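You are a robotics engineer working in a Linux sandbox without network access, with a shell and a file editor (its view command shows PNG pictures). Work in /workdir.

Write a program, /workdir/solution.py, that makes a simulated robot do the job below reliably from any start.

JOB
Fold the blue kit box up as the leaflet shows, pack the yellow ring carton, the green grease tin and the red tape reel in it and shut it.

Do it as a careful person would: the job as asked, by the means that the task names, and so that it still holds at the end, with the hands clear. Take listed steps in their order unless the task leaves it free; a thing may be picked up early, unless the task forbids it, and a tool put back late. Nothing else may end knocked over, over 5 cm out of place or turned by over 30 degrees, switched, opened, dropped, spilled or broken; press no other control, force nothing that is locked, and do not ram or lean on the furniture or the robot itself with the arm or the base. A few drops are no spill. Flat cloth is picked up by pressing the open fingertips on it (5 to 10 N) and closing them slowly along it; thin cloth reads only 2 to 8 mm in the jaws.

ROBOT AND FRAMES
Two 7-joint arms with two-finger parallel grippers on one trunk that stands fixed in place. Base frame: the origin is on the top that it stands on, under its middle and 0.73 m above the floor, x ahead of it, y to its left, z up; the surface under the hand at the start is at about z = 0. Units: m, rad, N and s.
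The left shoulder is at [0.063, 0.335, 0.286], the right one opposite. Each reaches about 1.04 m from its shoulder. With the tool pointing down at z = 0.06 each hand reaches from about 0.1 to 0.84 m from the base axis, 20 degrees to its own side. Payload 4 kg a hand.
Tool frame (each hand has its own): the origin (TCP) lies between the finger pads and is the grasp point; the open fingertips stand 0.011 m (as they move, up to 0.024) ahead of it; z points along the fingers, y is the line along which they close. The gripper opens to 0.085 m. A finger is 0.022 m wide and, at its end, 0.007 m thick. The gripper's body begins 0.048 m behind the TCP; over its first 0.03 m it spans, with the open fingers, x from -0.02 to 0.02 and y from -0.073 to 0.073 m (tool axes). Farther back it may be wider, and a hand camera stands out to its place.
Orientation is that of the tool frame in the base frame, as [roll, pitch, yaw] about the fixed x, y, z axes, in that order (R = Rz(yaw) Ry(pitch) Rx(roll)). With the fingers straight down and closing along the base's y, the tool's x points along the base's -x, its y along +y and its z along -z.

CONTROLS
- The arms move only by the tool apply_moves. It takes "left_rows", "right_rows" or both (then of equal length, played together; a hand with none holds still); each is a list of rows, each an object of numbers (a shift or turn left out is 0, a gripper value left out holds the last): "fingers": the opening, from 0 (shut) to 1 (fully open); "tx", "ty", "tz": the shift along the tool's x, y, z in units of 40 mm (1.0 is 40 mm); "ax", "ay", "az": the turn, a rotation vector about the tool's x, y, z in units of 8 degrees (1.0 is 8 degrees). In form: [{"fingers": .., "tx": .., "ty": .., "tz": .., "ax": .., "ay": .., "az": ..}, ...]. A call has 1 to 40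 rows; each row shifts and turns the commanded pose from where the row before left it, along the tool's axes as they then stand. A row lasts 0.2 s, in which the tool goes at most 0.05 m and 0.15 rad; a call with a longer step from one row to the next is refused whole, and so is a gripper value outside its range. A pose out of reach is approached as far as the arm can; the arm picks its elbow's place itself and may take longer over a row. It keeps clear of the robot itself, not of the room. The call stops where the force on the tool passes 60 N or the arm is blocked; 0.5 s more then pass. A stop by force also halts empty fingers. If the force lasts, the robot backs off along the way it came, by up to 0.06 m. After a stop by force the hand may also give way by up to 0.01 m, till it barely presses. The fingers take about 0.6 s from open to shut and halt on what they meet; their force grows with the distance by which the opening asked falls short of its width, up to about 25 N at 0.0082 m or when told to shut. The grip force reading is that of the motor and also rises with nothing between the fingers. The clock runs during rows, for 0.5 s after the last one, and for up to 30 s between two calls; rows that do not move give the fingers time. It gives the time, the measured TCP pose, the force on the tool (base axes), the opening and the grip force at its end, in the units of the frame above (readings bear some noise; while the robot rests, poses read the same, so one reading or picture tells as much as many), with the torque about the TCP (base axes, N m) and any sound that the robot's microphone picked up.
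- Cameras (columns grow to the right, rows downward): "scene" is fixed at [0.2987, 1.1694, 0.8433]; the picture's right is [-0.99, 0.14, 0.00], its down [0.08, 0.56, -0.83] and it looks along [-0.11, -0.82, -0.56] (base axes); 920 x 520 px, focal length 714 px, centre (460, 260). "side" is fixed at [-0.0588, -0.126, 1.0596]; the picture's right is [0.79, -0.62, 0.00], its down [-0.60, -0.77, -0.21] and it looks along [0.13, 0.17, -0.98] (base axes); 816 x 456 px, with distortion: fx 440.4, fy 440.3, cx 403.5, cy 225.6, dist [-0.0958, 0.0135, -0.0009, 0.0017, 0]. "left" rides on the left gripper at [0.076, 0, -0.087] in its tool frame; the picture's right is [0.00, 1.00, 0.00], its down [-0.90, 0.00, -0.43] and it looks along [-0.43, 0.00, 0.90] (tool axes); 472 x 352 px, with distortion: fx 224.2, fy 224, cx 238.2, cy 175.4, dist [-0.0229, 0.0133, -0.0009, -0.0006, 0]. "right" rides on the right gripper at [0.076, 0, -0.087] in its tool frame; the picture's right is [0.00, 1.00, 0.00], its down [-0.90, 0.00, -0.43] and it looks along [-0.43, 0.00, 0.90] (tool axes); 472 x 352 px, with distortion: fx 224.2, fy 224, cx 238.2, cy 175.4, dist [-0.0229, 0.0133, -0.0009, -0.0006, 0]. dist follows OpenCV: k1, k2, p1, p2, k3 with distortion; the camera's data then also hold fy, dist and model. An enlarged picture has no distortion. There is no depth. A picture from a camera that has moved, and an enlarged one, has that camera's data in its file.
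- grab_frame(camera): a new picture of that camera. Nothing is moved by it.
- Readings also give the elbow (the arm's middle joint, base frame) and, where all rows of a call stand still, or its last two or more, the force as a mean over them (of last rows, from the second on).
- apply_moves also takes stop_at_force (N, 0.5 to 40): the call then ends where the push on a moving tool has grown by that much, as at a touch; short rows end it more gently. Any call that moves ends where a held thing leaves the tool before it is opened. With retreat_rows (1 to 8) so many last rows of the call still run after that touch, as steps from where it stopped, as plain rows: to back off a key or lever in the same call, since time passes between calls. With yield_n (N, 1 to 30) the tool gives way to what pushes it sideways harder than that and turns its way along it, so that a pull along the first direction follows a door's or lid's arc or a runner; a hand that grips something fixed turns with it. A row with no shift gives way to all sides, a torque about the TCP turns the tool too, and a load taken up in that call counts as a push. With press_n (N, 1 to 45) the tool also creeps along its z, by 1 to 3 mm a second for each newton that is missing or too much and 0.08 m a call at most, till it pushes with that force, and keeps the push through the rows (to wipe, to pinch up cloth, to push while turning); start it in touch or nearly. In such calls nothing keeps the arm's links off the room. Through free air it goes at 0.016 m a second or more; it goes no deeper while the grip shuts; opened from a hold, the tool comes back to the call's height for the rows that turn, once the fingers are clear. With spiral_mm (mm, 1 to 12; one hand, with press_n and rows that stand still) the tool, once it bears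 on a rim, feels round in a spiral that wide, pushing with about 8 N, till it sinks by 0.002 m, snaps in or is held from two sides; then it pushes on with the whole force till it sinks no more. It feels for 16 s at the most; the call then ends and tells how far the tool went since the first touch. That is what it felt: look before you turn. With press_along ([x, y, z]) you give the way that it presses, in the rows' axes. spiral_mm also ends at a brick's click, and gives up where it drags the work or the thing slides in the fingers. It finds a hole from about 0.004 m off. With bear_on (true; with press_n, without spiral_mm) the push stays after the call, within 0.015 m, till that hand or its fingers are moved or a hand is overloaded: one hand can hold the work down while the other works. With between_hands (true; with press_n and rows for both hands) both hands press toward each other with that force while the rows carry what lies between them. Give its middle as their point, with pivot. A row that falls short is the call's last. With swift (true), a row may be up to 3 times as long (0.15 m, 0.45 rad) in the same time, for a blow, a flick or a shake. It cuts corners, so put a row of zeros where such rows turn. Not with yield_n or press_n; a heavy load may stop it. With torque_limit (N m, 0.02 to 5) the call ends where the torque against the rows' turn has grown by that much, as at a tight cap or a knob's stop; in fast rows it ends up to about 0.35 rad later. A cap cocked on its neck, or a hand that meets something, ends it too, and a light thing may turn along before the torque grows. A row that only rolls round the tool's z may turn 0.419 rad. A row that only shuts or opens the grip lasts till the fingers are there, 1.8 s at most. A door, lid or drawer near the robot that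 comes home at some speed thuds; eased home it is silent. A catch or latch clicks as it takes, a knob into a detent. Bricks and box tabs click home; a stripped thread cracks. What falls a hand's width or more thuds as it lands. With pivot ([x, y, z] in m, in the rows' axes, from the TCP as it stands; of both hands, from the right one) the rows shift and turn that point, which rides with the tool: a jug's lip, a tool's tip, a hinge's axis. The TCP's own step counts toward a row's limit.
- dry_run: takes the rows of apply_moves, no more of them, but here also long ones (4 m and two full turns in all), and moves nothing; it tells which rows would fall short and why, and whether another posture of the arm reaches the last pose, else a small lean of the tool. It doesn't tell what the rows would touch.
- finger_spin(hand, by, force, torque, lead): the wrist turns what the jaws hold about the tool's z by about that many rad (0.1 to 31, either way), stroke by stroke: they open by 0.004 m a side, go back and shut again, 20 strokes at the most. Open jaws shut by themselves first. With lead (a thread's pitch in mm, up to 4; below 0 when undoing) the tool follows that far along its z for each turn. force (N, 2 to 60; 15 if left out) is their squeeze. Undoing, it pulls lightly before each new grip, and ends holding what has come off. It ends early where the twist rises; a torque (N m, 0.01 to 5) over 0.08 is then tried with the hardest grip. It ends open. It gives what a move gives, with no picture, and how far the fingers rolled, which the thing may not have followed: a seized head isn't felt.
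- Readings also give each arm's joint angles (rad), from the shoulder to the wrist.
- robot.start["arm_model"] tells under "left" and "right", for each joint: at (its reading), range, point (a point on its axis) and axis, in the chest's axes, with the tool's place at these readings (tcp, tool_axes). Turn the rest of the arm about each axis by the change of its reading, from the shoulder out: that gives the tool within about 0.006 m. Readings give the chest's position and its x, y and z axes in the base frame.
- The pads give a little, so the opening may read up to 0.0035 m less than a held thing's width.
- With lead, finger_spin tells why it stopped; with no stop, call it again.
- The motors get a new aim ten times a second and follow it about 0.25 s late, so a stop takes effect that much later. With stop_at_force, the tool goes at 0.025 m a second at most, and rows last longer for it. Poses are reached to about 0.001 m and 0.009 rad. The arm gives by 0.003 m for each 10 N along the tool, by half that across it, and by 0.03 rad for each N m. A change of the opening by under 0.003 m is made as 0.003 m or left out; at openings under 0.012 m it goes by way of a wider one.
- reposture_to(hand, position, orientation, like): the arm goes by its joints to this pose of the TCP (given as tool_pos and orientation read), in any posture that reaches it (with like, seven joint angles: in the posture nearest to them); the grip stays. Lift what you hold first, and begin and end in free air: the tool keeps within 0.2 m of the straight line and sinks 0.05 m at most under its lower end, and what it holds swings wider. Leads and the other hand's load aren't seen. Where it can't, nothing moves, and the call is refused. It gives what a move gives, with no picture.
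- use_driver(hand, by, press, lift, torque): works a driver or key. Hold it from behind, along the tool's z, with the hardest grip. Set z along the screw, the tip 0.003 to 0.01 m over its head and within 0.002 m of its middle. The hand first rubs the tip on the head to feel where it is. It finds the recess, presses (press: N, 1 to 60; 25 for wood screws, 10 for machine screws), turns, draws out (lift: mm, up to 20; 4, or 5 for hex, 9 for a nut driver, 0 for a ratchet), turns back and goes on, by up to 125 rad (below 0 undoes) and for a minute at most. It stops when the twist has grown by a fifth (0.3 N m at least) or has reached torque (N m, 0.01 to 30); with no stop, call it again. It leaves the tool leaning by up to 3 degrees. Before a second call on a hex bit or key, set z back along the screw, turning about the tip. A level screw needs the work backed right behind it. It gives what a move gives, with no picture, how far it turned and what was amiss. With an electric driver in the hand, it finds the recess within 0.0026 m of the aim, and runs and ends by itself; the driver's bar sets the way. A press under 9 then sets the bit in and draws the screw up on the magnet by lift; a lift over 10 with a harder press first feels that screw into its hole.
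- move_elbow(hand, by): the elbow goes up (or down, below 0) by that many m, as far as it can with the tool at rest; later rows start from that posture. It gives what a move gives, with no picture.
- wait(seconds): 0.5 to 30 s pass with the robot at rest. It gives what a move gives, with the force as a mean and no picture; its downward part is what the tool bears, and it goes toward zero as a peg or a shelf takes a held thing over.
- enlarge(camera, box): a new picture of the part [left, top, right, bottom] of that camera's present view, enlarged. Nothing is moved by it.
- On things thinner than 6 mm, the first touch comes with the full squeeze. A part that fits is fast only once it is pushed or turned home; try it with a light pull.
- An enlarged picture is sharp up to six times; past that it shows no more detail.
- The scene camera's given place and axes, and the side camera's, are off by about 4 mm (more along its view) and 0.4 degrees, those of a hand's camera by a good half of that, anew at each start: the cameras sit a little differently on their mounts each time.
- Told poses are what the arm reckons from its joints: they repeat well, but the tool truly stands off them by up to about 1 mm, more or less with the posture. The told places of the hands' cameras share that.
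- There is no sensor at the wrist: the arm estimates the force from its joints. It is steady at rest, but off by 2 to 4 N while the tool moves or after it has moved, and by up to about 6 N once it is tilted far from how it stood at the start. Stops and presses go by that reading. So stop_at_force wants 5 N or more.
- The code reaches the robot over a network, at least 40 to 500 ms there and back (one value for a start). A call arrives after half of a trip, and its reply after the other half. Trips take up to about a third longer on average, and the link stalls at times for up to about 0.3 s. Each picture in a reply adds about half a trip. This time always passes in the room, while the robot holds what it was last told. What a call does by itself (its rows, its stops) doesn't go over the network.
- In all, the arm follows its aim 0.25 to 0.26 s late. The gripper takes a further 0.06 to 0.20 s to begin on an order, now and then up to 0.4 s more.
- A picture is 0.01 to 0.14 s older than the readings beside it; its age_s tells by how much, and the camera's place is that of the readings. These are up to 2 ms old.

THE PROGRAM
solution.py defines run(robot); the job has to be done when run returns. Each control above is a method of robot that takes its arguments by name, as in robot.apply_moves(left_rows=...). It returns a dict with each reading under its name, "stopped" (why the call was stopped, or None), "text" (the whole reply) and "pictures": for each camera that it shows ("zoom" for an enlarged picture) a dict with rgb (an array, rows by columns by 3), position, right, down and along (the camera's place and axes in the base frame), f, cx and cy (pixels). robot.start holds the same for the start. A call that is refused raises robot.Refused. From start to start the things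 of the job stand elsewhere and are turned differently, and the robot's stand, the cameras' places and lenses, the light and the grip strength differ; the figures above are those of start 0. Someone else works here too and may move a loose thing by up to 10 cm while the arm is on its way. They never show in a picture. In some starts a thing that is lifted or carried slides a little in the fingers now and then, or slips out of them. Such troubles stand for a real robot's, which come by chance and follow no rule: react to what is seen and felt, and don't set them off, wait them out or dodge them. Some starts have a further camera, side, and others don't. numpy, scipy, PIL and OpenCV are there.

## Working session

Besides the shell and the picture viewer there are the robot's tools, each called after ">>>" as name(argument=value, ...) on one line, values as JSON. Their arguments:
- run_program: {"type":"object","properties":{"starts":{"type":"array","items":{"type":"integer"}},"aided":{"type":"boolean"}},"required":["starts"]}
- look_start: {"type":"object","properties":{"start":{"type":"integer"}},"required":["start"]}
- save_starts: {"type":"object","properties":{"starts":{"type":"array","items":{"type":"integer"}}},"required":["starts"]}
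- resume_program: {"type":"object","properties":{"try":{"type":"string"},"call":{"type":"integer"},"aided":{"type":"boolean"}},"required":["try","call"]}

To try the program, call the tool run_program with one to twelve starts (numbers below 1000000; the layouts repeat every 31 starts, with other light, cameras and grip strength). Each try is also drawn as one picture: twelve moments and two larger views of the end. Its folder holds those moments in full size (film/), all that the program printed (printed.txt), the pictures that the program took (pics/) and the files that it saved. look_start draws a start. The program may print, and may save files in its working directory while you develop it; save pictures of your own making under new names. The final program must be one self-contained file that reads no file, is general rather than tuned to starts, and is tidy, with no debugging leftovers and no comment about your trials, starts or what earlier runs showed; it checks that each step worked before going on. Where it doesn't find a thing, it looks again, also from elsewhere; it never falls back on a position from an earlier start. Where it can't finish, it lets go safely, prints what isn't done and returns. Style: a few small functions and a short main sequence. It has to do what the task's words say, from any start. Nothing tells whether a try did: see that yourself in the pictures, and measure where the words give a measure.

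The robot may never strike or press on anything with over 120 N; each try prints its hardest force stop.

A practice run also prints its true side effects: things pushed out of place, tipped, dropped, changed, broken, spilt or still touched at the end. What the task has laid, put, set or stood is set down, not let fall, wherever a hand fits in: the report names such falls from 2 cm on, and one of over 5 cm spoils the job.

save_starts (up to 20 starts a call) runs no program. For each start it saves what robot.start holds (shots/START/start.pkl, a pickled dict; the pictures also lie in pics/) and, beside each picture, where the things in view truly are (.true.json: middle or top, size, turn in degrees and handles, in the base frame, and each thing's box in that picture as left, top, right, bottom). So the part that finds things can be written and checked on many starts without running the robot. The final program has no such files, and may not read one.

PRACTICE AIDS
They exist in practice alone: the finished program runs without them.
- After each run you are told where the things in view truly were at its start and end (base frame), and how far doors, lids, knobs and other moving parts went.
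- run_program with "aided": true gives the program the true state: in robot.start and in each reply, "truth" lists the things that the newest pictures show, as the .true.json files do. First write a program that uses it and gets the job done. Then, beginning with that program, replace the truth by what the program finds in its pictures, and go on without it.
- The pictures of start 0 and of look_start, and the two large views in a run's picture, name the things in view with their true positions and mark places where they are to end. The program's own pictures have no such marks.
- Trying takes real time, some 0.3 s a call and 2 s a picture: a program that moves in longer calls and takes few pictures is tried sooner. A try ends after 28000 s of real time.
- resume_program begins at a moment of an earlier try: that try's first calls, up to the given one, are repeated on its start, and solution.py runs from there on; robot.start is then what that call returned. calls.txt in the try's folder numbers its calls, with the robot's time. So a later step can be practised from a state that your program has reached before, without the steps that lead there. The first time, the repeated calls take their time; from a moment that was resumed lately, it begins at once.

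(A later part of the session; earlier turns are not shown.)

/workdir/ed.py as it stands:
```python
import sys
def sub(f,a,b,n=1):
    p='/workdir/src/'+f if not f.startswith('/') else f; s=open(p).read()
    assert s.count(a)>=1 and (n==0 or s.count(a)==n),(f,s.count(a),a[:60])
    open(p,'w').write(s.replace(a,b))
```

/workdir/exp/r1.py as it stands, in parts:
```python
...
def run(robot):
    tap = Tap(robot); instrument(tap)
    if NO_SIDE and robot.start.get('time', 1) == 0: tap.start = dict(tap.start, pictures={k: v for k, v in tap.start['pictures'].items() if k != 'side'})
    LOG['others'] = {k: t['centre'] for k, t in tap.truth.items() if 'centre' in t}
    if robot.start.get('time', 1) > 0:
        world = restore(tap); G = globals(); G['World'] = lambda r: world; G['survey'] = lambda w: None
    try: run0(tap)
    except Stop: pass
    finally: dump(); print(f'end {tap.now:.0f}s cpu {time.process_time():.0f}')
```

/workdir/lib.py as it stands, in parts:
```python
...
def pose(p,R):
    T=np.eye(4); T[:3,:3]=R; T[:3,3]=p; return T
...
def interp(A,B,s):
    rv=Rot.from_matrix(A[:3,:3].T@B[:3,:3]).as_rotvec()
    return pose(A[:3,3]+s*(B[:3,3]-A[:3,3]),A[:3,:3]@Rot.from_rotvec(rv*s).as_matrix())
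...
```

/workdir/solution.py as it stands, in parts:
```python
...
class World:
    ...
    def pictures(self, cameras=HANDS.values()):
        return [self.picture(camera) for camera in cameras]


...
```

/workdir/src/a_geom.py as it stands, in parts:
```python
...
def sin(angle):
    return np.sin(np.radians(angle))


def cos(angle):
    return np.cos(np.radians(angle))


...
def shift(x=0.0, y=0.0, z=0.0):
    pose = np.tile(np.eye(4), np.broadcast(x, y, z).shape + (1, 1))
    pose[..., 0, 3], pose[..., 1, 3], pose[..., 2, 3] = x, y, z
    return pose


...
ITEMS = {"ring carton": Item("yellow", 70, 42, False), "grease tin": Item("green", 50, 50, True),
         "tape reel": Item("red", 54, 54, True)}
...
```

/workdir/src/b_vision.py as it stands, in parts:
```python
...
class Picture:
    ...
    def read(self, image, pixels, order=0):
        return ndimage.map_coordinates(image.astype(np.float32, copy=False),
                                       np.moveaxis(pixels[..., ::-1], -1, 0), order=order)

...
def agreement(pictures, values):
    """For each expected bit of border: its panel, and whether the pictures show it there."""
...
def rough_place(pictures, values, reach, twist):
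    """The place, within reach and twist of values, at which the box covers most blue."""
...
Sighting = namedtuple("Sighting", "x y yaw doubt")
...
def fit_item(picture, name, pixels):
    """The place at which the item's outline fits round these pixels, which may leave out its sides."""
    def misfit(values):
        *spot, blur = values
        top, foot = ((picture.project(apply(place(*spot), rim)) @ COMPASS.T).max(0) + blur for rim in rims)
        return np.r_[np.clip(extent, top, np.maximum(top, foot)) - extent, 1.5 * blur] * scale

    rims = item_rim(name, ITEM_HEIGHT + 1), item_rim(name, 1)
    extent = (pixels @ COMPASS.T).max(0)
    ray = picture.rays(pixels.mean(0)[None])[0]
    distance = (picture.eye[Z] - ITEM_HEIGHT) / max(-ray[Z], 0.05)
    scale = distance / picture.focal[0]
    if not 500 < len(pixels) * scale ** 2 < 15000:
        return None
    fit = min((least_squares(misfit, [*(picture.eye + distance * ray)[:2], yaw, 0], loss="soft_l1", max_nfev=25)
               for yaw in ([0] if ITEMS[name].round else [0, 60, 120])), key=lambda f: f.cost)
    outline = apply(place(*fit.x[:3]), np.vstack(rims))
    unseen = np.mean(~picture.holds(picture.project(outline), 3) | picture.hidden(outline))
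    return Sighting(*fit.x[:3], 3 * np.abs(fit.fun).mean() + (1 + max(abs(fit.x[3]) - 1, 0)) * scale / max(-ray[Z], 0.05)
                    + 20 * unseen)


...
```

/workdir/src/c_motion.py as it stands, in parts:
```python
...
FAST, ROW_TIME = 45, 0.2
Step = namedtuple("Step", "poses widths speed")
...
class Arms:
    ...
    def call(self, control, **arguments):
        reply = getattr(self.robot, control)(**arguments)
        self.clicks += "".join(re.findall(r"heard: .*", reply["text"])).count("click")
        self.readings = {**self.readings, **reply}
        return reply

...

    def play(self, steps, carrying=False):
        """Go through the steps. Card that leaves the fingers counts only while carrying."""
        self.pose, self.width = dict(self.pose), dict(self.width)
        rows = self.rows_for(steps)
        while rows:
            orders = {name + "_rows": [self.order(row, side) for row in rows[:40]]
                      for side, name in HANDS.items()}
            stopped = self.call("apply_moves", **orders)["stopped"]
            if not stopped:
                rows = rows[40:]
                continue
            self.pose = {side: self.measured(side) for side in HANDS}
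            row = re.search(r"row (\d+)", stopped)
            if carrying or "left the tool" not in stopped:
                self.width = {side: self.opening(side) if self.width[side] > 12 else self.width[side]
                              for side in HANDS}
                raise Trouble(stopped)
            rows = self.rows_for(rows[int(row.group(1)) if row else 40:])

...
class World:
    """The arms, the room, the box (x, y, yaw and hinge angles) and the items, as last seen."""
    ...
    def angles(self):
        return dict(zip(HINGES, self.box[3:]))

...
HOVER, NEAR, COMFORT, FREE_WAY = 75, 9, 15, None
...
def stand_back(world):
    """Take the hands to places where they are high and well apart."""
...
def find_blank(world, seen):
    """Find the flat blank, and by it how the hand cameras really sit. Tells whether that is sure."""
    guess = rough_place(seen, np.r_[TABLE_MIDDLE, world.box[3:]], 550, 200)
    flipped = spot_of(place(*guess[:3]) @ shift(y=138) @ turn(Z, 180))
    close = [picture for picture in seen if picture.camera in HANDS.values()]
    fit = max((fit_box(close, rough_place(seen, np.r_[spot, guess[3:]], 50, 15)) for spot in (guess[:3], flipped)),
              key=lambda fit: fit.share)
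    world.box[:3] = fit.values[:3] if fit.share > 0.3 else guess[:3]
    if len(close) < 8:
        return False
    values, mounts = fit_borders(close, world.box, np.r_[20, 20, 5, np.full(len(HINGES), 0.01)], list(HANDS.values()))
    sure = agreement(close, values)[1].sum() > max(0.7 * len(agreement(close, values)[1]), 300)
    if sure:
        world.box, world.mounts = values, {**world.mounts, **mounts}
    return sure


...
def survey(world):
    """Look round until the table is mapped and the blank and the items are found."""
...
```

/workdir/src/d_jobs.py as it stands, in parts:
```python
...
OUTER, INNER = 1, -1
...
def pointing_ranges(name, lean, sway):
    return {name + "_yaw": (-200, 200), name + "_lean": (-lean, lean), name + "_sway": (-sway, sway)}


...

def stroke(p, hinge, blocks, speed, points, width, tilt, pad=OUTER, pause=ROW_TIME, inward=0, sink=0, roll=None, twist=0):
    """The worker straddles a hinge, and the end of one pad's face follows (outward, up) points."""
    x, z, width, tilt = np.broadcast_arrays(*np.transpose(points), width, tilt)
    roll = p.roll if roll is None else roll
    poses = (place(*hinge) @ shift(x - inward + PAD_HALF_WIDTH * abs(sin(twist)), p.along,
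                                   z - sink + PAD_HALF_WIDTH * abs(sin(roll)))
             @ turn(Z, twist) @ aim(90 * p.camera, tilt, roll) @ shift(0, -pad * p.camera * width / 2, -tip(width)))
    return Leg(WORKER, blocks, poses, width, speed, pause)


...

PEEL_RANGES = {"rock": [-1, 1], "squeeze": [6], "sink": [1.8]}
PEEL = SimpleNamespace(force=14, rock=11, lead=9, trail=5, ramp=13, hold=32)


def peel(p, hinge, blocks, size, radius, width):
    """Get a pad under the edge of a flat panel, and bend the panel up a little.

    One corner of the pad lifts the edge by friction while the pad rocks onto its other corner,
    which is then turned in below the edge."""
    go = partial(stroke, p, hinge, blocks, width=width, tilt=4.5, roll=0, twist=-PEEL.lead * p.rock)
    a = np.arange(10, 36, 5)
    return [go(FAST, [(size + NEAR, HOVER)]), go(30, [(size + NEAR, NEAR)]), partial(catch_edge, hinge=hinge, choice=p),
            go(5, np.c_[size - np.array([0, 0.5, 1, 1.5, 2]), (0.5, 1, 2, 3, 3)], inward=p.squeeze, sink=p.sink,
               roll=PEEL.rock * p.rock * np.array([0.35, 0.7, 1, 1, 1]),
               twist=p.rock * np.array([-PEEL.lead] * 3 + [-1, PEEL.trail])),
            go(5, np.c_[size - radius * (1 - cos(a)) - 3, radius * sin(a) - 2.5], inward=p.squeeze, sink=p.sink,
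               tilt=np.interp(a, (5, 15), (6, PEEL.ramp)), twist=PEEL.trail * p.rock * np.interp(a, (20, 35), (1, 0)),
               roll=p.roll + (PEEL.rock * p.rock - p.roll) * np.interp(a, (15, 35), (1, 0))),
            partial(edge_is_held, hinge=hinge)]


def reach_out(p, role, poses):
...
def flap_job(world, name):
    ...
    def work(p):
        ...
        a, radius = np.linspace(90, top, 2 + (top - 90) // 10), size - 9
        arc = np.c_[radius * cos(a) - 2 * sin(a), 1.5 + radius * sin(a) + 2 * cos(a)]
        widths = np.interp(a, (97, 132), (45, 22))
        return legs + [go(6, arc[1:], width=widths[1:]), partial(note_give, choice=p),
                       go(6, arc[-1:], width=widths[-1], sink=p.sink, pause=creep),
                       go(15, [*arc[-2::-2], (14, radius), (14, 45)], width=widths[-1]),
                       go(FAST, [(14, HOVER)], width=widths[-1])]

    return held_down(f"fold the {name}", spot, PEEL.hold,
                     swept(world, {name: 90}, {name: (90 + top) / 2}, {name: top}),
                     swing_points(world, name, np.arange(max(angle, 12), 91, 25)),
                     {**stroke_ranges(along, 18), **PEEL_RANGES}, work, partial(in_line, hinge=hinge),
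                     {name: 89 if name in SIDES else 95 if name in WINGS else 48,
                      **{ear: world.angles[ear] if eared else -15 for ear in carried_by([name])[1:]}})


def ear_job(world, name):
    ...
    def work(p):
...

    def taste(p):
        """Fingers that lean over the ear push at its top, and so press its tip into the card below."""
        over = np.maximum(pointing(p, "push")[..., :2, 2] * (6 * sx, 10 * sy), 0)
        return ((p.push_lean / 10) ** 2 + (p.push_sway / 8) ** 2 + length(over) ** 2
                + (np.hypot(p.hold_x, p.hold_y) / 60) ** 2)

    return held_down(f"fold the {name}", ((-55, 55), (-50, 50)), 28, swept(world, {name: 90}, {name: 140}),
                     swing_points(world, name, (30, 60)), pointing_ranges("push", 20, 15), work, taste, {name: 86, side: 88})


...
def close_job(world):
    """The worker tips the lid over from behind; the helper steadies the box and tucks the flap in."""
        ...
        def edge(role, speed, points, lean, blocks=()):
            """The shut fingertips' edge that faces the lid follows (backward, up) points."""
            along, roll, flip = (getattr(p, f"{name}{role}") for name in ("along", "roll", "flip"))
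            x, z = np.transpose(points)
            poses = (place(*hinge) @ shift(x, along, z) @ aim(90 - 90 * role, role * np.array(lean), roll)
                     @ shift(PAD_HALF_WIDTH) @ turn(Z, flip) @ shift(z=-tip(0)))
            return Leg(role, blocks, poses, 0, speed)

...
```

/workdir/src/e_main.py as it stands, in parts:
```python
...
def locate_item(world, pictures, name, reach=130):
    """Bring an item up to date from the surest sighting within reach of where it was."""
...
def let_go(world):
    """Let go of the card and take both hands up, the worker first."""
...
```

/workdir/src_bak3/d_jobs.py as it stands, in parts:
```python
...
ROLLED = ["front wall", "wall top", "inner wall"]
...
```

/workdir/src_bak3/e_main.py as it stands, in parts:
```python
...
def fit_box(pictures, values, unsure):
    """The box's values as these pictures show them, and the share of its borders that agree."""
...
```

```bash
cd /workdir; cat src/e_main.py; cat src/dev.py
```

```text
# ---------------------------------------------------------------- checking

MOST_YIELD = 24
HINGE_GROUPS = [ROLLED, ["back wall", "lid"], *([name] for name in SIDES + EARS + WINGS + ["lid flap"])]


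def locate_box(world, pictures, guess=None, unsure=(), hinges=False):
    """Bring the box up to date, and with hinges also those of them that don't look as expected."""
    fit = fit_box(pictures, world.box if guess is None else guess, unsure)
    for group in HINGE_GROUPS * hinges:
        if fit.share > 0.3 and any(fit.misses[name] > max(fit.hits[name], 6) for name in carried_by(group)):
            other = fit_box(pictures, rough_angles(pictures, fit.values, group), group)
            fit = other if other.share > fit.share + 0.01 else fit
    if fit.share > 0.6:
        world.box = fit.values
        return fit


def locate_item(world, pictures, name, reach=130):
    """Bring an item up to date from the surest sighting within reach of where it was."""
    pose = world.item_pose(name)
    for seen in sightings(pictures, name):
        distance = length(pose[:2, 3] - seen[:2])
        if distance < reach and seen.doubt < (11 if distance < 20 and reach < 50 else 5):
            old_yaw = bearing(pose[0, 0], pose[1, 0])
            pose = place(seen.x, seen.y, old_yaw + wrap(2 * (seen.yaw - old_yaw)) / 2 * (not ITEMS[name].round))
            world.put(name, pose)
            return True
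    return False


def look_at(world, points, reach=400):
    """Pictures of these points from new places."""
    old = dict(world.arms.pose)

    def worth(tools):
        return sum(30 * in_view(tool, points, reach).mean(-1) - 4 * tool[:, :2, 0] @ old[side][:2, 0]
                   for side, tool in tools.items())

    return look_from(world, worth)


def observe(world, expected=(), moved_to=None):
    """See what has become of the box, from other places too if the first look does not tell."""
    world.expect(dict(expected), moved_to)
    pictures, wanted = world.pictures(), carried_by(list(expected)[:1] or ["base"])
    for reach in (130, 220, 350, 600):
        fit = locate_box(world, pictures, None, expected, True)
        if not fit:
            guess = rough_place(pictures + world.pictures(world.fixed_cameras), world.box, reach, reach / 3)
            fit = locate_box(world, pictures, guess, expected, True)
        if fit and (sum(fit.hits[name] for name in wanted) >= 8 or reach > 300):
            for name in set(world.items) - set(world.packed) - {world.held}:
                locate_item(world, pictures, name)
            return
        points = box_points(world.angles, 120, wanted if fit else PANELS)
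        pictures = look_at(world, apply(world.frame if fit else place(*guess[:3]), points))
    raise Trouble("the box is not to be seen")


def find_item(world, name):
    """Look for an item round where it was, and then farther afield."""
    for attempt in range(6):
        ring = lifted(COMPASS[::4] * (90 + 60 * max(attempt - 2, 0)) + world.item_pose(name)[:2, 3], 0)
        pictures = look_at(world, ring, 380 + 40 * attempt) if attempt else world.pictures()
        if locate_item(world, pictures + world.pictures(world.fixed_cameras * (attempt > 0)), name, 160 + 200 * attempt):
            x, y, yaw = spot_of(inverse(world.frame) @ world.item_pose(name))
            if name not in world.packed and (abs(np.array([x, y])) < 70).all():
                world.packed.append(name)
                world.items[name] = x, y, yaw
            return
    raise Trouble(f"the {name} is not to be seen")


def still_there(world, frame):
    if not locate_box(world, world.pictures()):
        raise Trouble("the box is not as it was")
    distance, angle = apart(np.reshape(frame, (4, 4)), world.frame)
    if distance > 15 or angle > 5:
        raise Trouble("the box has moved")


def item_still_there(world, name):
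    world.sought = name
    if not locate_item(world, world.pictures([HANDS[world.worker]]), name, 22):
        raise Trouble(f"the {name} is not where it was")


def push_on(world, role, via, way, force, stiffness):
    """Go by these shifts in the box's frame, then on along way until the hand meets this force.

    Returns how far along way the hand was sent, and how far of that it gave way."""
    arms, side, axes = world.arms, world.worker * role, world.frame[:3, :3]
    start, depth, way = arms.pose[side], force / stiffness, axes @ way
    world.idle_force = arms.reading(side, "ft_force")
    steps = [Step({side: shift(*axes @ point) @ start}, {}, 6) for point in via]
    for tries_left in range(5, -1, -1):
        arms.play(steps + [Step({side: shift(*axes @ via[-1] + depth * way) @ start}, {}, 6)] * 2)
        steps, met = [], (world.idle_force - arms.reading(side, "ft_force")) @ way
        yielded = (arms.pose[side] - arms.measured(side))[:3, 3] @ way
        if met > (0.9 if tries_left else 0.6) * force or yielded > MOST_YIELD - 2:
            return depth, yielded
        depth += np.clip((force - met) * yielded / met, 1.5, min(MOST_YIELD - yielded, 6)) if met > 5 else 4
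    raise Trouble("the card gives no resistance")


def bear_down(world, role, force):
    push_on(world, role, [(0, 0, CARD - NEAR)], (0, 0, -1), force, 5.5)


def catch_edge(world, hinge, choice):
    """Run the pad along the table against a flat panel's edge, which also shows where that is.

    An arm that pushes toward its own shoulder tends to rise, so it is aimed a little down."""
    out, on_table = np.array([cos(hinge[2]), sin(hinge[2]), 0]), np.array([0, 0, -NEAR - 1.8])
    reach = (inverse(world.frame) @ (world.arms.pose[world.worker] - shoulder(world.worker)))[:2, 3]
    way = (0, 0, -max(0.2 * reach @ out[:2] / length(reach), -0.05)) - out
    depth, yielded = push_on(world, WORKER, [on_table, on_table - NEAR * out], way, PEEL.force, 2.4)
    beyond = np.clip(depth - yielded - 1, -5, 10)
    world.expect({}, world.frame @ shift(*-beyond * out))
    choice.squeeze, choice.sink = depth - beyond, 1.8 - depth * way[Z]


def note_give(world, choice):
    """How far the card has pushed the worker up, so that the next legs can make up for it."""
    arms = world.arms
    choice.sink = np.clip((arms.measured(world.worker) - arms.pose[world.worker])[Z, 3], 0, 10)


def edge_is_held(world, hinge):
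    push = world.arms.reading(world.worker, "ft_force") - world.idle_force
    if push @ world.frame[:3, :3] @ (cos(hinge[2]), sin(hinge[2]), 0) < 3.5:
        raise Trouble("the edge has slipped off the pad")


def gently(world):
    if world.arms.reading(-world.worker, "ft_force")[Z] > 20:
        raise Trouble("the lid does not go down")


def in_fingers(world, name):
    return -5.5 < world.arms.opening(world.worker) - ITEMS[name].width < 8


def take_hold(world, name):
    if not in_fingers(world, name):
        raise Trouble(f"the {name} is not in the fingers")
    world.held = name


def put_down(world, name, pose, packing):
    take_hold(world, name)
    world.held = None
    world.packed += [name] * packing
    world.put(name, world.frame @ pose)


def item_in_place(world, name):
    pictures = world.pictures()
    locate_box(world, pictures)
    if not locate_item(world, pictures, name, 30):
        pose = world.item_pose(name)
        world.packed = [other for other in world.packed if other != name]
        world.put(name, pose)
        raise Trouble(f"the {name} is not where it was put")
    world.sought = None


# ---------------------------------------------------------------- doing the work

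CONTENT, MOVING, PATIENCE, MOST_TROUBLE = 22, 8, 8, 20


def perform(world, job, choice):
    """Go through a job's legs. After each check they are laid out anew by what it showed."""
    arms, side = world.arms, int(choice.side[0, 0])
    world.worker = side
    world.tries[job.name] += 1
    travel(world, *starts(world, job, choice))
    legs, steps = job.legs(choice), []
    for index in range(len(legs)):
        leg = legs[index]
        if isinstance(leg, Leg) and leg.speed is not FREE_WAY:
            hand, poses = side * leg.role, world.frame @ leg.poses[0]
            steps += [Step({hand: pose}, {hand: width}, leg.speed)
                      for pose, width in zip(poses, np.broadcast_to(leg.width, len(poses)))]
            steps += steps[-1:] * round(leg.pause / ROW_TIME)
            continue
        arms.play(steps, carrying=bool(world.held))
        steps = []
        if isinstance(leg, Leg):
            travel(world, {side * leg.role: world.frame @ leg.poses[0, 0]}, {})
        else:
            leg(world)
            choice.frame = world.frame[None, None]
            legs = job.legs(choice)


def arrange(world, jobs):
    """One of the jobs and a way to do it, after moving the box or an item where that is needed."""
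    for effort in (1, 1, 2, 2, 3, 3, 4, 4):
        options = [(job, plan(world, job, effort=effort)) for job in jobs]
        if not any(choice and choice.cost < CONTENT for _, choice in options):
            options += [(job, plan(world, job, moving=True, effort=effort + 1)) for job in jobs]
        options = [(job, choice) for job, choice in options if choice]
        job, choice = min(options, key=lambda option: option[1].cost + MOVING * hasattr(option[1], "dx"),
                          default=(jobs[0], None))
        if not choice and (world.held or not job.held):
            continue
        if not choice:
            first = aside_job(world, job.held, world.frame[None])
        elif choice.in_the_way:
            first = aside_job(world, choice.in_the_way[0], np.array([world.frame, choice.frame[0, 0]]))
        elif hasattr(choice, "dx"):
            first = carry_job(world, choice)
        else:
            return job, choice
        way = plan(world, first, effort=effort + 1)
        if way and not way.in_the_way:
            perform(world, first, way)
    raise Trouble(f"no way was found to {jobs[0].name}")


def let_go(world):
    """Let go of the card and take both hands up, the worker first."""
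    arms = world.arms
    if world.held and not in_fingers(world, world.held):
        world.put(world.held, arms.pose[world.worker])
        world.held = None
    for side in (world.worker, -world.worker):
        pose, width = arms.pose[side], arms.width[side]
        if side == world.worker and not world.held:
            width = min(max(width, arms.opening(side)) + 8, OPEN)
        with suppress(Trouble):
            arms.play([Step({}, {side: width}, FAST)] * 2
                      + [Step({side: shift(z=max(0, HOVER + 10 - pose[2, 3])) @ pose}, {}, 15)])


def recover(world):
    """After trouble: let go and look afresh."""
    let_go(world)
    look_at(world, apply(world.frame, box_points(world.angles, 120)))
    observe(world)
    if world.sought and not world.held:
        find_item(world, world.sought)
        world.sought = None


def lid_height(angles):
    return WALL_LENGTH * sin(angles["back wall"]) + LID_LENGTH * sin(angles["back wall"] + angles["lid"])


def next_jobs(world):
    """The jobs that may come next in the leaflet's order, going by how the box now stands."""
    def short(names, angle):
        return [name for name in names if angles[name] < angle - 4 * min(world.tries[f"fold the {name}"], 3)]

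    angles = world.angles
    if world.held:
        return [aside_job(world, world.held, world.frame[None])]
    clicked = world.arms.clicks >= 2 or world.tries["fold the front wall"] > 2
    if not clicked or angles["front wall"] < 75 or angles["wall top"] + angles["inner wall"] < 150:
        return ([flap_job(world, name) for name in short(SIDES, 84)]
                or [ear_job(world, name) for name in short(EARS, 78)] or [front_job(world)])
    if lid_height(angles) < 48 and angles["lid"] < 45:
        return ([flap_job(world, name) for name in short(WINGS, 82)]
                or [flap_job(world, name) for name in short(["lid flap"], 40)] or [lift_job(world)])
    return ([pack_job(world, name) for name in ITEMS if name not in world.packed][:1]
            or ([close_job(world)] if angles["back wall"] + angles["lid"] < 172 else []))


def work(world):
    """Do one job after another until none is left."""
    troubled, jobs = False, next_jobs(world)
    while world.tries["get past trouble"] < MOST_TROUBLE:
        try:
            if troubled:
                recover(world)
            troubled, jobs = False, next_jobs(world)
            if not jobs:
                return
            if world.tries[jobs[0].name] >= PATIENCE:
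                break
            perform(world, *arrange(world, jobs))
        except Trouble as trouble:
            print("Trouble:", str(trouble)[:110])
            world.tries["get past trouble"] += 1
            troubled = True
    raise Trouble(f"could not {jobs[0].name}")


def run(robot):
    world = World(robot)
    try:
        survey(world)
        work(world)
        stand_back(world)
        print("The box is folded, packed and shut.")
    except Trouble as trouble:
        let_go(world)
        print(f"Not done: {trouble}; that and the steps after it are left.")


# ================================================================ development only
import pickle, time, os
np.set_printoptions(precision=1, suppress=True, linewidth=200)


class Tap:
    """Wraps the robot: keeps the truth, and the pictures with their readings."""
    def __init__(self, robot):
        self.r, self.start, self.Refused = robot, robot.start, robot.Refused
        self.truth, self.n, self.shots, self.now = {}, 0, [], 0
        self.note(robot.start)

    def note(self, reply):
        self.now = reply.get('time', self.now)
        for t in reply.get('truth') or []:
            self.truth[t['name'].replace('blue kit box ', '')] = dict(t, at=self.now)
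        return reply

    def __getattr__(self, name):
        def call(**k):
            self.n += 1
            return self.note(getattr(self.r, name)(**k))
        return call
```

```bash
cd /workdir; cp -r src src_bak5; cat > /tmp/e1.py <<'EOF'
import sys; sys.path.insert(0, '/workdir')
from ed import sub
sub('d_jobs.py', '''PEEL_RANGES = {"rock": [-1, 1], "squeeze": [6], "sink": [1.8]}
PEEL = SimpleNamespace(force=14, rock=11, lead=9, trail=5, ramp=13, hold=32)


def peel(p, hinge, blocks, size, radius, width):
    """Get a pad under the edge of a flat panel, and bend the panel up a little.

    One corner of the pad lifts the edge by friction while the pad rocks onto its other corner,
    which is then turned in below the edge."""
    go = partial(stroke, p, hinge, blocks, width=width, tilt=4.5, roll=0, twist=-PEEL.lead * p.rock)
    a = np.arange(10, 36, 5)
    return [go(FAST, [(size + NEAR, HOVER)]), go(30, [(size + NEAR, NEAR)]), partial(catch_edge, hinge=hinge, choice=p),
            go(5, np.c_[size - np.array([0, 0.5, 1, 1.5, 2]), (0.5, 1, 2, 3, 3)], inward=p.squeeze, sink=p.sink,
               roll=PEEL.rock * p.rock * np.array([0.35, 0.7, 1, 1, 1]),
               twist=p.rock * np.array([-PEEL.lead] * 3 + [-1, PEEL.trail])),
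            go(5, np.c_[size - radius * (1 - cos(a)) - 3, radius * sin(a) - 2.5], inward=p.squeeze, sink=p.sink,
               tilt=np.interp(a, (5, 15), (6, PEEL.ramp)), twist=PEEL.trail * p.rock * np.interp(a, (20, 35), (1, 0)),
               roll=p.roll + (PEEL.rock * p.rock - p.roll) * np.interp(a, (15, 35), (1, 0))),
            partial(edge_is_held, hinge=hinge)]
''', '''PEEL_RANGES = {"rock": [-1, 1], "squeeze": [6], "sink": [1.8]}


def peel(p, hinge, blocks, size, radius, width):
    """Get a pad under the edge of a flat panel, and bend the panel up a little.

    One corner of the pad lifts the edge by friction while the pad rocks onto its other corner,
    which is then turned in below the edge. catch_edge feels how much squeeze and sink that takes."""
    rock, lead, trail = 11 * p.rock, -9 * p.rock, 5 * p.rock
    go = partial(stroke, p, hinge, blocks, width=width, tilt=4.5, roll=0, twist=lead)
    press, a = partial(go, 5, inward=p.squeeze, sink=p.sink), np.arange(10, 36, 5)
    return [go(FAST, [(size + NEAR, HOVER)]), go(30, [(size + NEAR, NEAR)]),
            partial(catch_edge, hinge=hinge, choice=p),
            press(np.c_[size - np.array([0, 0.5, 1, 1.5, 2]), (0.5, 1, 2, 3, 3)],
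                  roll=rock * np.array([0.35, 0.7, 1, 1, 1]),
                  twist=lead + (trail - lead) * np.array([0, 0, 0, 0.57, 1])),
            press(np.c_[size - radius * (1 - cos(a)) - 3, radius * sin(a) - 2.5],
                  tilt=np.interp(a, (5, 15), (6, 13)), twist=trail * np.interp(a, (20, 35), (1, 0)),
                  roll=p.roll + (rock - p.roll) * np.interp(a, (15, 35), (1, 0))),
            partial(edge_is_held, hinge=hinge)]
''')
sub('d_jobs.py', 'spot, PEEL.hold,', 'spot, 32,')
sub('e_main.py', 'way, PEEL.force, 2.4)', 'way, 14, 2.4)')
sub('d_jobs.py', '''def stroke(p, hinge, blocks, speed, points, width, tilt, pad=OUTER, pause=ROW_TIME, inward=0, sink=0, roll=None, twist=0):''',
 '''def stroke(p, hinge, blocks, speed, points, width, tilt, pad=OUTER, pause=ROW_TIME,
           inward=0, sink=0, roll=None, twist=0):''')
sub('c_motion.py', '''    fit = max((fit_box(close, rough_place(seen, np.r_[spot, guess[3:]], 50, 15)) for spot in (guess[:3], flipped)),
              key=lambda fit: fit.share)
''', '''    fit = max((fit_box(close, rough_place(seen, np.r_[spot, guess[3:]], 50, 15))
               for spot in (guess[:3], flipped, world.box[:3])), key=lambda fit: fit.share)
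''')
sub('c_motion.py', '''    sure = agreement(close, values)[1].sum() > max(0.7 * len(agreement(close, values)[1]), 300)
''', '''    _, found = agreement(close, values)
    sure = found.sum() > max(0.7 * len(found), 300)
''')
sub('c_motion.py', 'def play(self, steps, carrying=False):', 'def play(self, steps, carrying=False, **limits):')
sub('c_motion.py', 'self.call("apply_moves", **orders)["stopped"]', 'self.call("apply_moves", **orders, **limits)["stopped"]')
sub('e_main.py', '''    clicked = world.arms.clicks >= 2 or world.tries["fold the front wall"] > 2
    if not clicked or angles["front wall"] < 75 or angles["wall top"] + angles["inner wall"] < 150:
''', '''    if not walls_locked(world):
''')
sub('e_main.py', '''            or ([close_job(world)] if angles["back wall"] + angles["lid"] < 172 else []))
''', '''            or ([] if lid_shut(world) else [close_job(world)]))
''')
sub('e_main.py', '''def next_jobs(world):''', '''def walls_locked(world):
    """Whether the front wall stands rolled over, and both its tabs were heard or it was pressed again."""
    wall, top, inner = (world.angles[name] for name in ROLLED)
    return wall > 75 and top + inner > 150 and (world.arms.clicks >= 2 or world.tries["fold the front wall"] > 2)


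def lid_shut(world):
    return world.angles["back wall"] + world.angles["lid"] > 172


def next_jobs(world):''')
sub('e_main.py', '''def run(robot):
    world = World(robot)
    try:
        survey(world)
        work(world)
        stand_back(world)
        print("The box is folded, packed and shut.")
    except Trouble as trouble:
        let_go(world)
        print(f"Not done: {trouble}; that and the steps after it are left.")
''', '''def give_up(world, reason):
    """Lower what is still held until it bears on something, let go, and tell what is left."""
    arms, side = world.arms, world.worker
    if world.held:
        with suppress(Trouble):
            arms.play([Step({side: shift(z=22 - arms.pose[side][Z, 3]) @ arms.pose[side]}, {}, 5)],
                      carrying=True, stop_at_force=12)
        world.held = None
    let_go(world)
    left = (["folding the box"] * (not walls_locked(world))
            + [f"packing the {name}" for name in ITEMS if name not in world.packed]
            + ["shutting the lid"] * (not lid_shut(world)))
    print(f"Gave up ({reason}). Not done: {', '.join(left)}.")


def run(robot):
    world = World(robot)
    try:
        survey(world)
        work(world)
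    except (Trouble, robot.Refused) as reason:
        return give_up(world, reason)
    with suppress(Trouble):
        stand_back(world)
    print("The box is folded, packed and shut.")
''')
sub('/workdir/exp/r1.py', '''    def play(self, steps, carrying=False):
        try: play0(self, steps, carrying)''', '''    def play(self, steps, carrying=False, **k):
        try: play0(self, steps, carrying, **k)''')
EOF
python /tmp/e1.py; grep -n "PEEL\." src/*.py exp/r1.py t4.py; awk 'length > 120 {print FILENAME": "FNR": "length}' src/[a-e]_*.py; python -m pyflakes --version 2>&1 | head -1; cat t4.py | head -80
```

```text
src/b_vision.py: 302: 121
src/d_jobs.py: 178: 125
src/e_main.py: 68: 121
python3.13: No module named pyflakes
# offline run of the planner on a layout, with perfect sight
import sys,os,glob
os.environ['OMP_NUM_THREADS']=os.environ['OPENBLAS_NUM_THREADS']='1'
exec(''.join(open(f).read() for f in sorted(glob.glob('src/[a-e]_*.py'))+['src/dev.py']))
from fake import Fake
from layouts import things
def make(n):
    f=Fake(n,globals()); w=World(f); T=things(n); b=T['blue kit box']
    w.box[:3]=b['centre'][0]*1000,b['centre'][1]*1000,b['yaw']
    for k,it in ITEMS.items():
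        t=T.get(it.colour+' '+k) or {'centre':[-.0,-.55],'yaw':0}; w.items[k]=(t['centre'][0]*1000,t['centre'][1]*1000,t['yaw'])
    seen=[w.picture(c,f.start) for c in w.mounts]
    l=T.get('leaflet') or {'centre':{10:[-.30,.2],26:[-.34,-.2]}[n],'yaw':90}
    L=place(l['centre'][0]*1000,l['centre'][1]*1000,l['yaw'])
    global from_above
    real=from_above; of=Room.find_table
    def find(s):
        global from_above
        of(s)
        if n not in (10,26):
            q=apply(inverse(s.frame@L*1 if False else s.frame),L[None,:3,3])[0]
        from_above=lambda pics,c,P:~((abs(apply(inverse(L),P)[...,:2])<(225,108)).all(-1))
    Room.find_table=find; w.room=Room(seen,w.frame,w.items.values()); Room.find_table=of; from_above=real
    w.arms.get_ready(); return f,w
def observe(world,expected=(),moved_to=None): world.expect(dict(expected),moved_to)
def still_there(world,frame): pass
def item_still_there(world,name): pass
def item_in_place(world,name): pass
def bear_down(world,role,force): pass
def catch_edge(world,hinge,choice): pass
def note_give(world,choice): pass
def gently(world): pass
def edge_is_held(world,hinge): pass
def take_hold(world,name): world.held=name
op=perform
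def perform(world,job,c):
    t=world.robot.t; op(world,job,c)
    short=''.join(x[0] for x in job.name.split()[2:]) if job.name.startswith('fold') else job.name.split()[0]
    out.append(f"{short}:{'RL'[int(c.side[0,0])>0]}{c.cost:.0f}/{c.slack:.0f}"+(f"{world.box[:3].round().astype(int).tolist()}" if short=='move' else ''))
    if V: print('  ',out[-1],f'{world.robot.t-t:.0f}s',{k:round(float(v[0,0]),1) for k,v in vars(c).items() if np.shape(v)==(1,1)})
V='-v' in sys.argv
if __name__=='__main__':
  for n in [int(a) for a in sys.argv[1:] if a!='-v']:
    f,w=make(n); out=[]; t0=time.process_time()
    try:
        for _ in range(30):
            jobs=next_jobs(w)
            if not jobs: break
            perform(w,*arrange(w,jobs))
    except Trouble as e: out.append('TROUBLE '+str(e))
    except ValueError as e:
        if V: raise
        out.append('ERR '+str(e)[:40])
    print(n,f'sim {f.t:.0f} cpu {time.process_time()-t0:.0f}',' '.join(out),flush=True)
```

```bash
cd /workdir; cat > /tmp/e2.py <<'EOF'
import sys; sys.path.insert(0, '/workdir')
from ed import sub
sub('b_vision.py', '''    return Sighting(*fit.x[:3], 3 * np.abs(fit.fun).mean() + (1 + max(abs(fit.x[3]) - 1, 0)) * scale / max(-ray[Z], 0.05)
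                    + 20 * unseen)
''', '''    coarseness = max(abs(fit.x[3]), 1) * scale / max(-ray[Z], 0.05)
    return Sighting(*fit.x[:3], 3 * np.abs(fit.fun).mean() + coarseness + 20 * unseen)
''')
sub('d_jobs.py', '''pointing_ranges("push", 20, 15), work, taste, {name: 86, side: 88})''', '''pointing_ranges("push", 20, 15), work, taste,
                     {name: 86, side: 88})''')
sub('e_main.py', '''        if locate_item(world, pictures + world.pictures(world.fixed_cameras * (attempt > 0)), name, 160 + 200 * attempt):
''', '''        pictures += world.pictures(world.fixed_cameras * (attempt > 0))
        if locate_item(world, pictures, name, 160 + 200 * attempt):
''')
sub('/workdir/exp/r1.py', '''    if NO_SIDE and robot.start.get('time', 1) == 0: tap.start''', '''    if NO_SIDE and robot.start.get('time', 1) == 0 and (NO_SIDE is True or int(robot.start['left_tool_pos'][0] * 1e4) % 2): print('NOSIDE', end=' '); tap.start''')
EOF
python /tmp/e2.py; echo "NO_SIDE='half'" > exp/half.py; ./mk2 exp/r1.py exp/half.py; python -c "import ast;ast.parse(open('solution.py').read())"; timeout 500 python t4.py 3
```

```text
3 sim 409 cpu 27 ls:L6/11 rs:R13/-0 lfe:L2/15 rbe:R3/9 lbe:R5/7 rfe:L7/15 fw:L7/6 rlw:R11/16 move:L1/25[247, -361, -81] llw:L4/6 lf:R7/15 raise:R4/15 pack:R15/7 pack:R3/13 pack:R6/4 move:R3/15[311, -292, -122] shut:R3/10
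```

>>> run_program(starts=[96,98,102,106,108,109,110,111,112,114,115,116], aided=true)

```text
start 96: the program ran to its end; ended at 759 s after 325 calls; force stops 0; side effects: none; picture: runs/103_start96/film.png
truly, at the start (base frame, m): blue kit box middle [0.362, -0.31, 0.002], turned -130.0 degrees; yellow ring carton middle [-0.007, -0.235, 0.009], turned 156.0 degrees; blue kit box inside top [0.363, -0.311, 0.003], turned -130.0 degrees; green grease tin middle [0.347, -0.587, 0.009], turned -23.0 degrees; red tape reel middle [0.452, -0.605, 0.009], turned -134.0 degrees; leaflet middle [0.46, -0.005, 0.133], turned -42.0 degrees; blue kit box right lid wing middle [0.457, -0.508, 0.002], turned to 0.0 degrees (shut 90.0, open 0.0); blue kit box lid flap middle [0.584, -0.495, 0.002], turned to 0.0 degrees (shut 90.0, open 0.0); blue kit box lid middle [0.513, -0.436, 0.002], turned to 0.0 degrees (shut 90.0, open 0.0); blue kit box right back ear middle [0.374, -0.451, 0.002], turned to 0.0 degrees (shut 90.0, open 0.0); blue kit box back wall middle [0.44, -0.374, 0.002], turned to -0.0 degrees (shut 90.0, open 0.0); blue kit box left lid wing middle [0.574, -0.367, 0.002], turned to 0.0 degrees (shut 90.0, open 0.0); blue kit box left front ear middle [0.348, -0.167, 0.002], turned to 0.0 degrees (shut 90.0, open 0.0); blue kit box right side middle [0.297, -0.387, 0.002], turned to 0.0 degrees (shut 90.0, open 0.0); blue kit box left side middle [0.426, -0.232, 0.002], turned to 0.0 degrees (shut 90.0, open 0.0); blue kit box left back ear middle [0.503, -0.297, 0.002], turned to 0.0 degrees (shut 90.0, open 0.0)
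truly, at the end (base frame, m): blue kit box middle [0.251, -0.303, 0.002], turned -131.0 degrees; yellow ring carton middle [0.279, -0.334, 0.012], turned 49.0 degrees; blue kit box inside top [0.252, -0.304, 0.003], turned -131.0 degrees; green grease tin middle [0.247, -0.271, 0.012], turned -100.0 degrees; blue kit box right back ear middle [0.272, -0.399, 0.021], turned to 89.3 degrees (shut 90.0, open 0.0); blue kit box right lid wing middle [0.205, -0.364, 0.024], turned to 92.5 degrees (shut 90.0, open 0.0); blue kit box lid middle [0.256, -0.308, 0.039], turned to 94.5 degrees (shut 90.0, open 0.0); blue kit box right side middle [0.198, -0.365, 0.021], turned to 90.1 degrees (shut 90.0, open 0.0); blue kit box back wall middle [0.314, -0.357, 0.021], turned to 86.9 degrees (shut 90.0, open 0.0); blue kit box wall top middle [0.191, -0.252, 0.04], turned to 93.3 degrees (shut 90.0, open 0.0); blue kit box left back ear middle [0.349, -0.31, 0.021], turned to 89.2 degrees (shut 90.0, open 0.0); blue kit box right front ear middle [0.154, -0.295, 0.021], turned to 89.5 degrees (shut 90.0, open 0.0); blue kit box lid flap middle [0.198, -0.257, 0.022], turned to 84.8 degrees (shut 90.0, open 0.0); blue kit box inner wall middle [0.194, -0.254, 0.021], turned to 85.6 degrees (shut 90.0, open 0.0); blue kit box left lid wing middle [0.304, -0.249, 0.024], turned to 95.4 degrees (shut 90.0, open 0.0); blue kit box front wall middle [0.189, -0.25, 0.021], turned to 89.2 degrees (shut 90.0, open 0.0)
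truly, parts that move: blue kit box right lid wing turns from 90 (shut) to 0 (open) degrees: 0 at the start, 0 to 163.8 on the way, 92.5 at the end; blue kit box lid flap turns from 90 (shut) to 0 (open) degrees: 0 at the start, 0 to 89.7 on the way, 84.8 at the end; blue kit box lid turns from 90 (shut) to 0 (open) degrees: 0 at the start, -0.4 to 94.5 on the way, 94.5 at the end; blue kit box right back ear turns from 90 (shut) to 0 (open) degrees: 0 at the start, -41.9 to 89.8 on the way, 89.3 at the end; blue kit box back wall turns from 90 (shut) to 0 (open) degrees: -0 at the start, -0.3 to 90.4 on the way, 86.9 at the end; blue kit box left lid wing turns from 90 (shut) to 0 (open) degrees: 0 at the start, 0 to 160.1 on the way, 95.4 at the end; blue kit box left front ear turns from 90 (shut) to 0 (open) degrees: 0 at the start, -40.7 to 92.8 on the way, 89.5 at the end; blue kit box right side turns from 90 (shut) to 0 (open) degrees: 0 at the start, 0 to 148.6 on the way, 90.1 at the end
[30] ls L5/10>89   [49] rs R13/-0>90   [66] lfe L1/15>90,90  >90,90   [82] lbe R4/10>89,90   [96] rbe R2/15>88,91   [111] rfe L8/15>88,91   [125] fw L8/9>89,94,85  clicks2 [152] rlw R12/15>93   [171] move L1/19 [178] llw L4/5 Trouble: the edge has slipped off the pad
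[202] llw L6/3>95   [221] lf R5/15>48   [241] raise R4/15>26,-0   [255] pack carton R14/2 (drift 155 short 2 @258) [272] pack tin R8/6 [286] pack reel R10/9 [302] move L1/20 [310] shut R4/6>87,94,85   The box is folded, packed and shut.
end 759s cpu 76

start 98: the program ran to its end; ended at 665 s after 338 calls; force stops 0; side effects: none; picture: runs/103_start98/film.png
truly, at the start (base frame, m): blue kit box middle [0.328, -0.334, 0.002], turned -166.0 degrees; yellow ring carton middle [0.131, -0.06, 0.009], turned 167.0 degrees; blue kit box inside top [0.328, -0.336, 0.003], turned -166.0 degrees; green grease tin middle [0.609, -0.382, 0.009], turned -56.0 degrees; red tape reel middle [0.568, -0.585, 0.009], turned -146.0 degrees; blue kit box left lid wing middle [0.465, -0.506, 0.002], turned to 0.0 degrees (shut 90.0, open 0.0); leaflet middle [0.443, -0.052, 0.133], turned -57.0 degrees; blue kit box lid flap middle [0.397, -0.615, 0.002], turned to 0.0 degrees (shut 90.0, open 0.0); blue kit box lid middle [0.375, -0.526, 0.002], turned to 0.0 degrees (shut 90.0, open 0.0); blue kit box left back ear middle [0.45, -0.408, 0.002], turned to 0.0 degrees (shut 90.0, open 0.0); blue kit box back wall middle [0.352, -0.433, 0.002], turned to -0.0 degrees (shut 90.0, open 0.0); blue kit box right lid wing middle [0.286, -0.55, 0.002], turned to 0.0 degrees (shut 90.0, open 0.0); blue kit box left side middle [0.426, -0.31, 0.002], turned to 0.0 degrees (shut 90.0, open 0.0); blue kit box right back ear middle [0.254, -0.456, 0.002], turned to 0.0 degrees (shut 90.0, open 0.0); blue kit box inner wall middle [0.292, -0.192, 0.002], turned to 0.0 degrees (shut 90.0, open 0.0); blue kit box left front ear middle [0.401, -0.211, 0.002], turned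 to 0.0 degrees (shut 90.0, open 0.0)
truly, at the end (base frame, m): blue kit box middle [0.297, -0.305, 0.002], turned -146.0 degrees; yellow ring carton middle [0.317, -0.34, 0.012], turned 34.0 degrees; blue kit box inside top [0.298, -0.307, 0.003], turned -146.0 degrees; green grease tin middle [0.305, -0.274, 0.012], turned -16.0 degrees; red tape reel middle [0.251, -0.305, 0.012], turned 15.0 degrees; blue kit box right back ear middle [0.292, -0.404, 0.021], turned to 89.3 degrees (shut 90.0, open 0.0); white wheel adapter middle [-0.074, 0.209, 0.03], turned 25.0 degrees; blue kit box right lid wing middle [0.237, -0.352, 0.024], turned to 93.5 degrees (shut 90.0, open 0.0); blue kit box back wall middle [0.343, -0.374, 0.021], turned to 86.9 degrees (shut 90.0, open 0.0); blue kit box right side middle [0.23, -0.351, 0.021], turned to 90.0 degrees (shut 90.0, open 0.0)
truly, parts that move: blue kit box left lid wing turns from 90 (shut) to 0 (open) degrees: 0 at the start, 0 to 158.9 on the way, 92.3 at the end; blue kit box lid flap turns from 90 (shut) to 0 (open) degrees: 0 at the start, 0 to 94.6 on the way, 85 at the end; blue kit box lid turns from 90 (shut) to 0 (open) degrees: 0 at the start, -0.5 to 94.3 on the way, 94.3 at the end; blue kit box left back ear turns from 90 (shut) to 0 (open) degrees: 0 at the start, -27.2 to 89.8 on the way, 89.2 at the end; blue kit box back wall turns from 90 (shut) to 0 (open) degrees: -0 at the start, -0.2 to 90.5 on the way, 86.9 at the end; blue kit box right lid wing turns from 90 (shut) to 0 (open) degrees: 0 at the start, 0 to 167 on the way, 93.5 at the end; blue kit box left side turns from 90 (shut) to 0 (open) degrees: 0 at the start, 0 to 143.2 on the way, 89.4 at the end; blue kit box right back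 ear turns from 90 (shut) to 0 (open) degrees: 0 at the start, -42 to 89.8 on the way, 89.3 at the end
[29] ls R16/-1>86   [50] move R1/15 [57] rs R10/5>91   [75] rbe R3/13>89,91   [88] lfe L3/14>86,86   [99] lbe L6/10>84,86   [110] rfe R20/0>85,91   [124] move L1/24 [132] fw L5/6>89,93,86  clicks2 [157] rlw R12/5>94   [177] llw R14/1>92   [198] lf R9/15>50   [216] raise R4/15 ! lf 43/50;>18,9   [233] pack carton L6/8 Trouble: the ring carton is not in the fingers
[257] set carton L16/0 [271] pack carton R4/20 [286] pack tin R5/7 [302] pack reel R4/9 [320] shut R5/6>87,94,85   The box is folded, packed and shut.
end 665s cpu 83

start 102: the program ran to its end; ended at 757 s after 308 calls; force stops 0; side effects: none; picture: runs/103_start102/film.png
truly, at the start (base frame, m): blue kit box middle [0.326, -0.297, 0.002], turned -107.0 degrees; yellow ring carton middle [0.057, -0.175, 0.009], turned -28.0 degrees; blue kit box inside top [0.328, -0.298, 0.003], turned -107.0 degrees; green grease tin middle [0.556, -0.514, 0.009], turned -82.0 degrees; red tape reel middle [0.365, -0.577, 0.009], turned -142.0 degrees; leaflet middle [0.45, -0.027, 0.133], turned -37.0 degrees; blue kit box right back ear middle [0.394, -0.422, 0.002], turned to 0.0 degrees (shut 90.0, open 0.0); blue kit box right lid wing middle [0.491, -0.442, 0.002], turned to 0.0 degrees (shut 90.0, open 0.0); blue kit box back wall middle [0.423, -0.326, 0.002], turned to -0.0 degrees (shut 90.0, open 0.0); blue kit box lid middle [0.515, -0.353, 0.002], turned to 0.0 degrees (shut 90.0, open 0.0); blue kit box right side middle [0.297, -0.394, 0.002], turned to 0.0 degrees (shut 90.0, open 0.0); blue kit box left back ear middle [0.451, -0.229, 0.002], turned to 0.0 degrees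 (shut 90.0, open 0.0); blue kit box left side middle [0.355, -0.2, 0.002], turned to 0.0 degrees (shut 90.0, open 0.0); blue kit box lid flap middle [0.603, -0.38, 0.002], turned to 0.0 degrees (shut 90.0, open 0.0); blue kit box left lid wing middle [0.544, -0.266, 0.002], turned to 0.0 degrees (shut 90.0, open 0.0); blue kit box left front ear middle [0.257, -0.171, 0.002], turned to 0.0 degrees (shut 90.0, open 0.0)
truly, at the end (base frame, m): blue kit box middle [0.251, -0.433, 0.002], turned -17.0 degrees; yellow ring carton middle [0.257, -0.393, 0.012], turned 167.0 degrees; blue kit box inside top [0.252, -0.432, 0.003], turned -17.0 degrees; green grease tin middle [0.219, -0.451, 0.012], turned 57.0 degrees; blue kit box wall top middle [0.228, -0.508, 0.04], turned to 93.4 degrees (shut 90.0, open 0.0); blue kit box lid middle [0.253, -0.426, 0.039], turned to 94.2 degrees (shut 90.0, open 0.0); blue kit box lid flap middle [0.231, -0.5, 0.022], turned to 85.1 degrees (shut 90.0, open 0.0); blue kit box left lid wing middle [0.179, -0.406, 0.024], turned to 89.6 degrees (shut 90.0, open 0.0); blue kit box left front ear middle [0.174, -0.492, 0.02], turned to 89.5 degrees (shut 90.0, open 0.0); blue kit box inner wall middle [0.229, -0.505, 0.021], turned to 85.6 degrees (shut 90.0, open 0.0); blue kit box front wall middle [0.227, -0.512, 0.021], turned to 89.2 degrees (shut 90.0, open 0.0); blue kit box left side middle [0.174, -0.41, 0.021], turned to 91.8 degrees (shut 90.0, open 0.0); blue kit box right front ear middle [0.283, -0.525, 0.021], turned to 89.5 degrees (shut 90.0, open 0.0); blue kit box right lid wing middle [0.325, -0.451, 0.024], turned to 96.7 degrees (shut 90.0, open 0.0); blue kit box right side middle [0.329, -0.457, 0.021], turned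 to 89.5 degrees (shut 90.0, open 0.0); blue kit box left back ear middle [0.218, -0.341, 0.02], turned to 89.4 degrees (shut 90.0, open 0.0)
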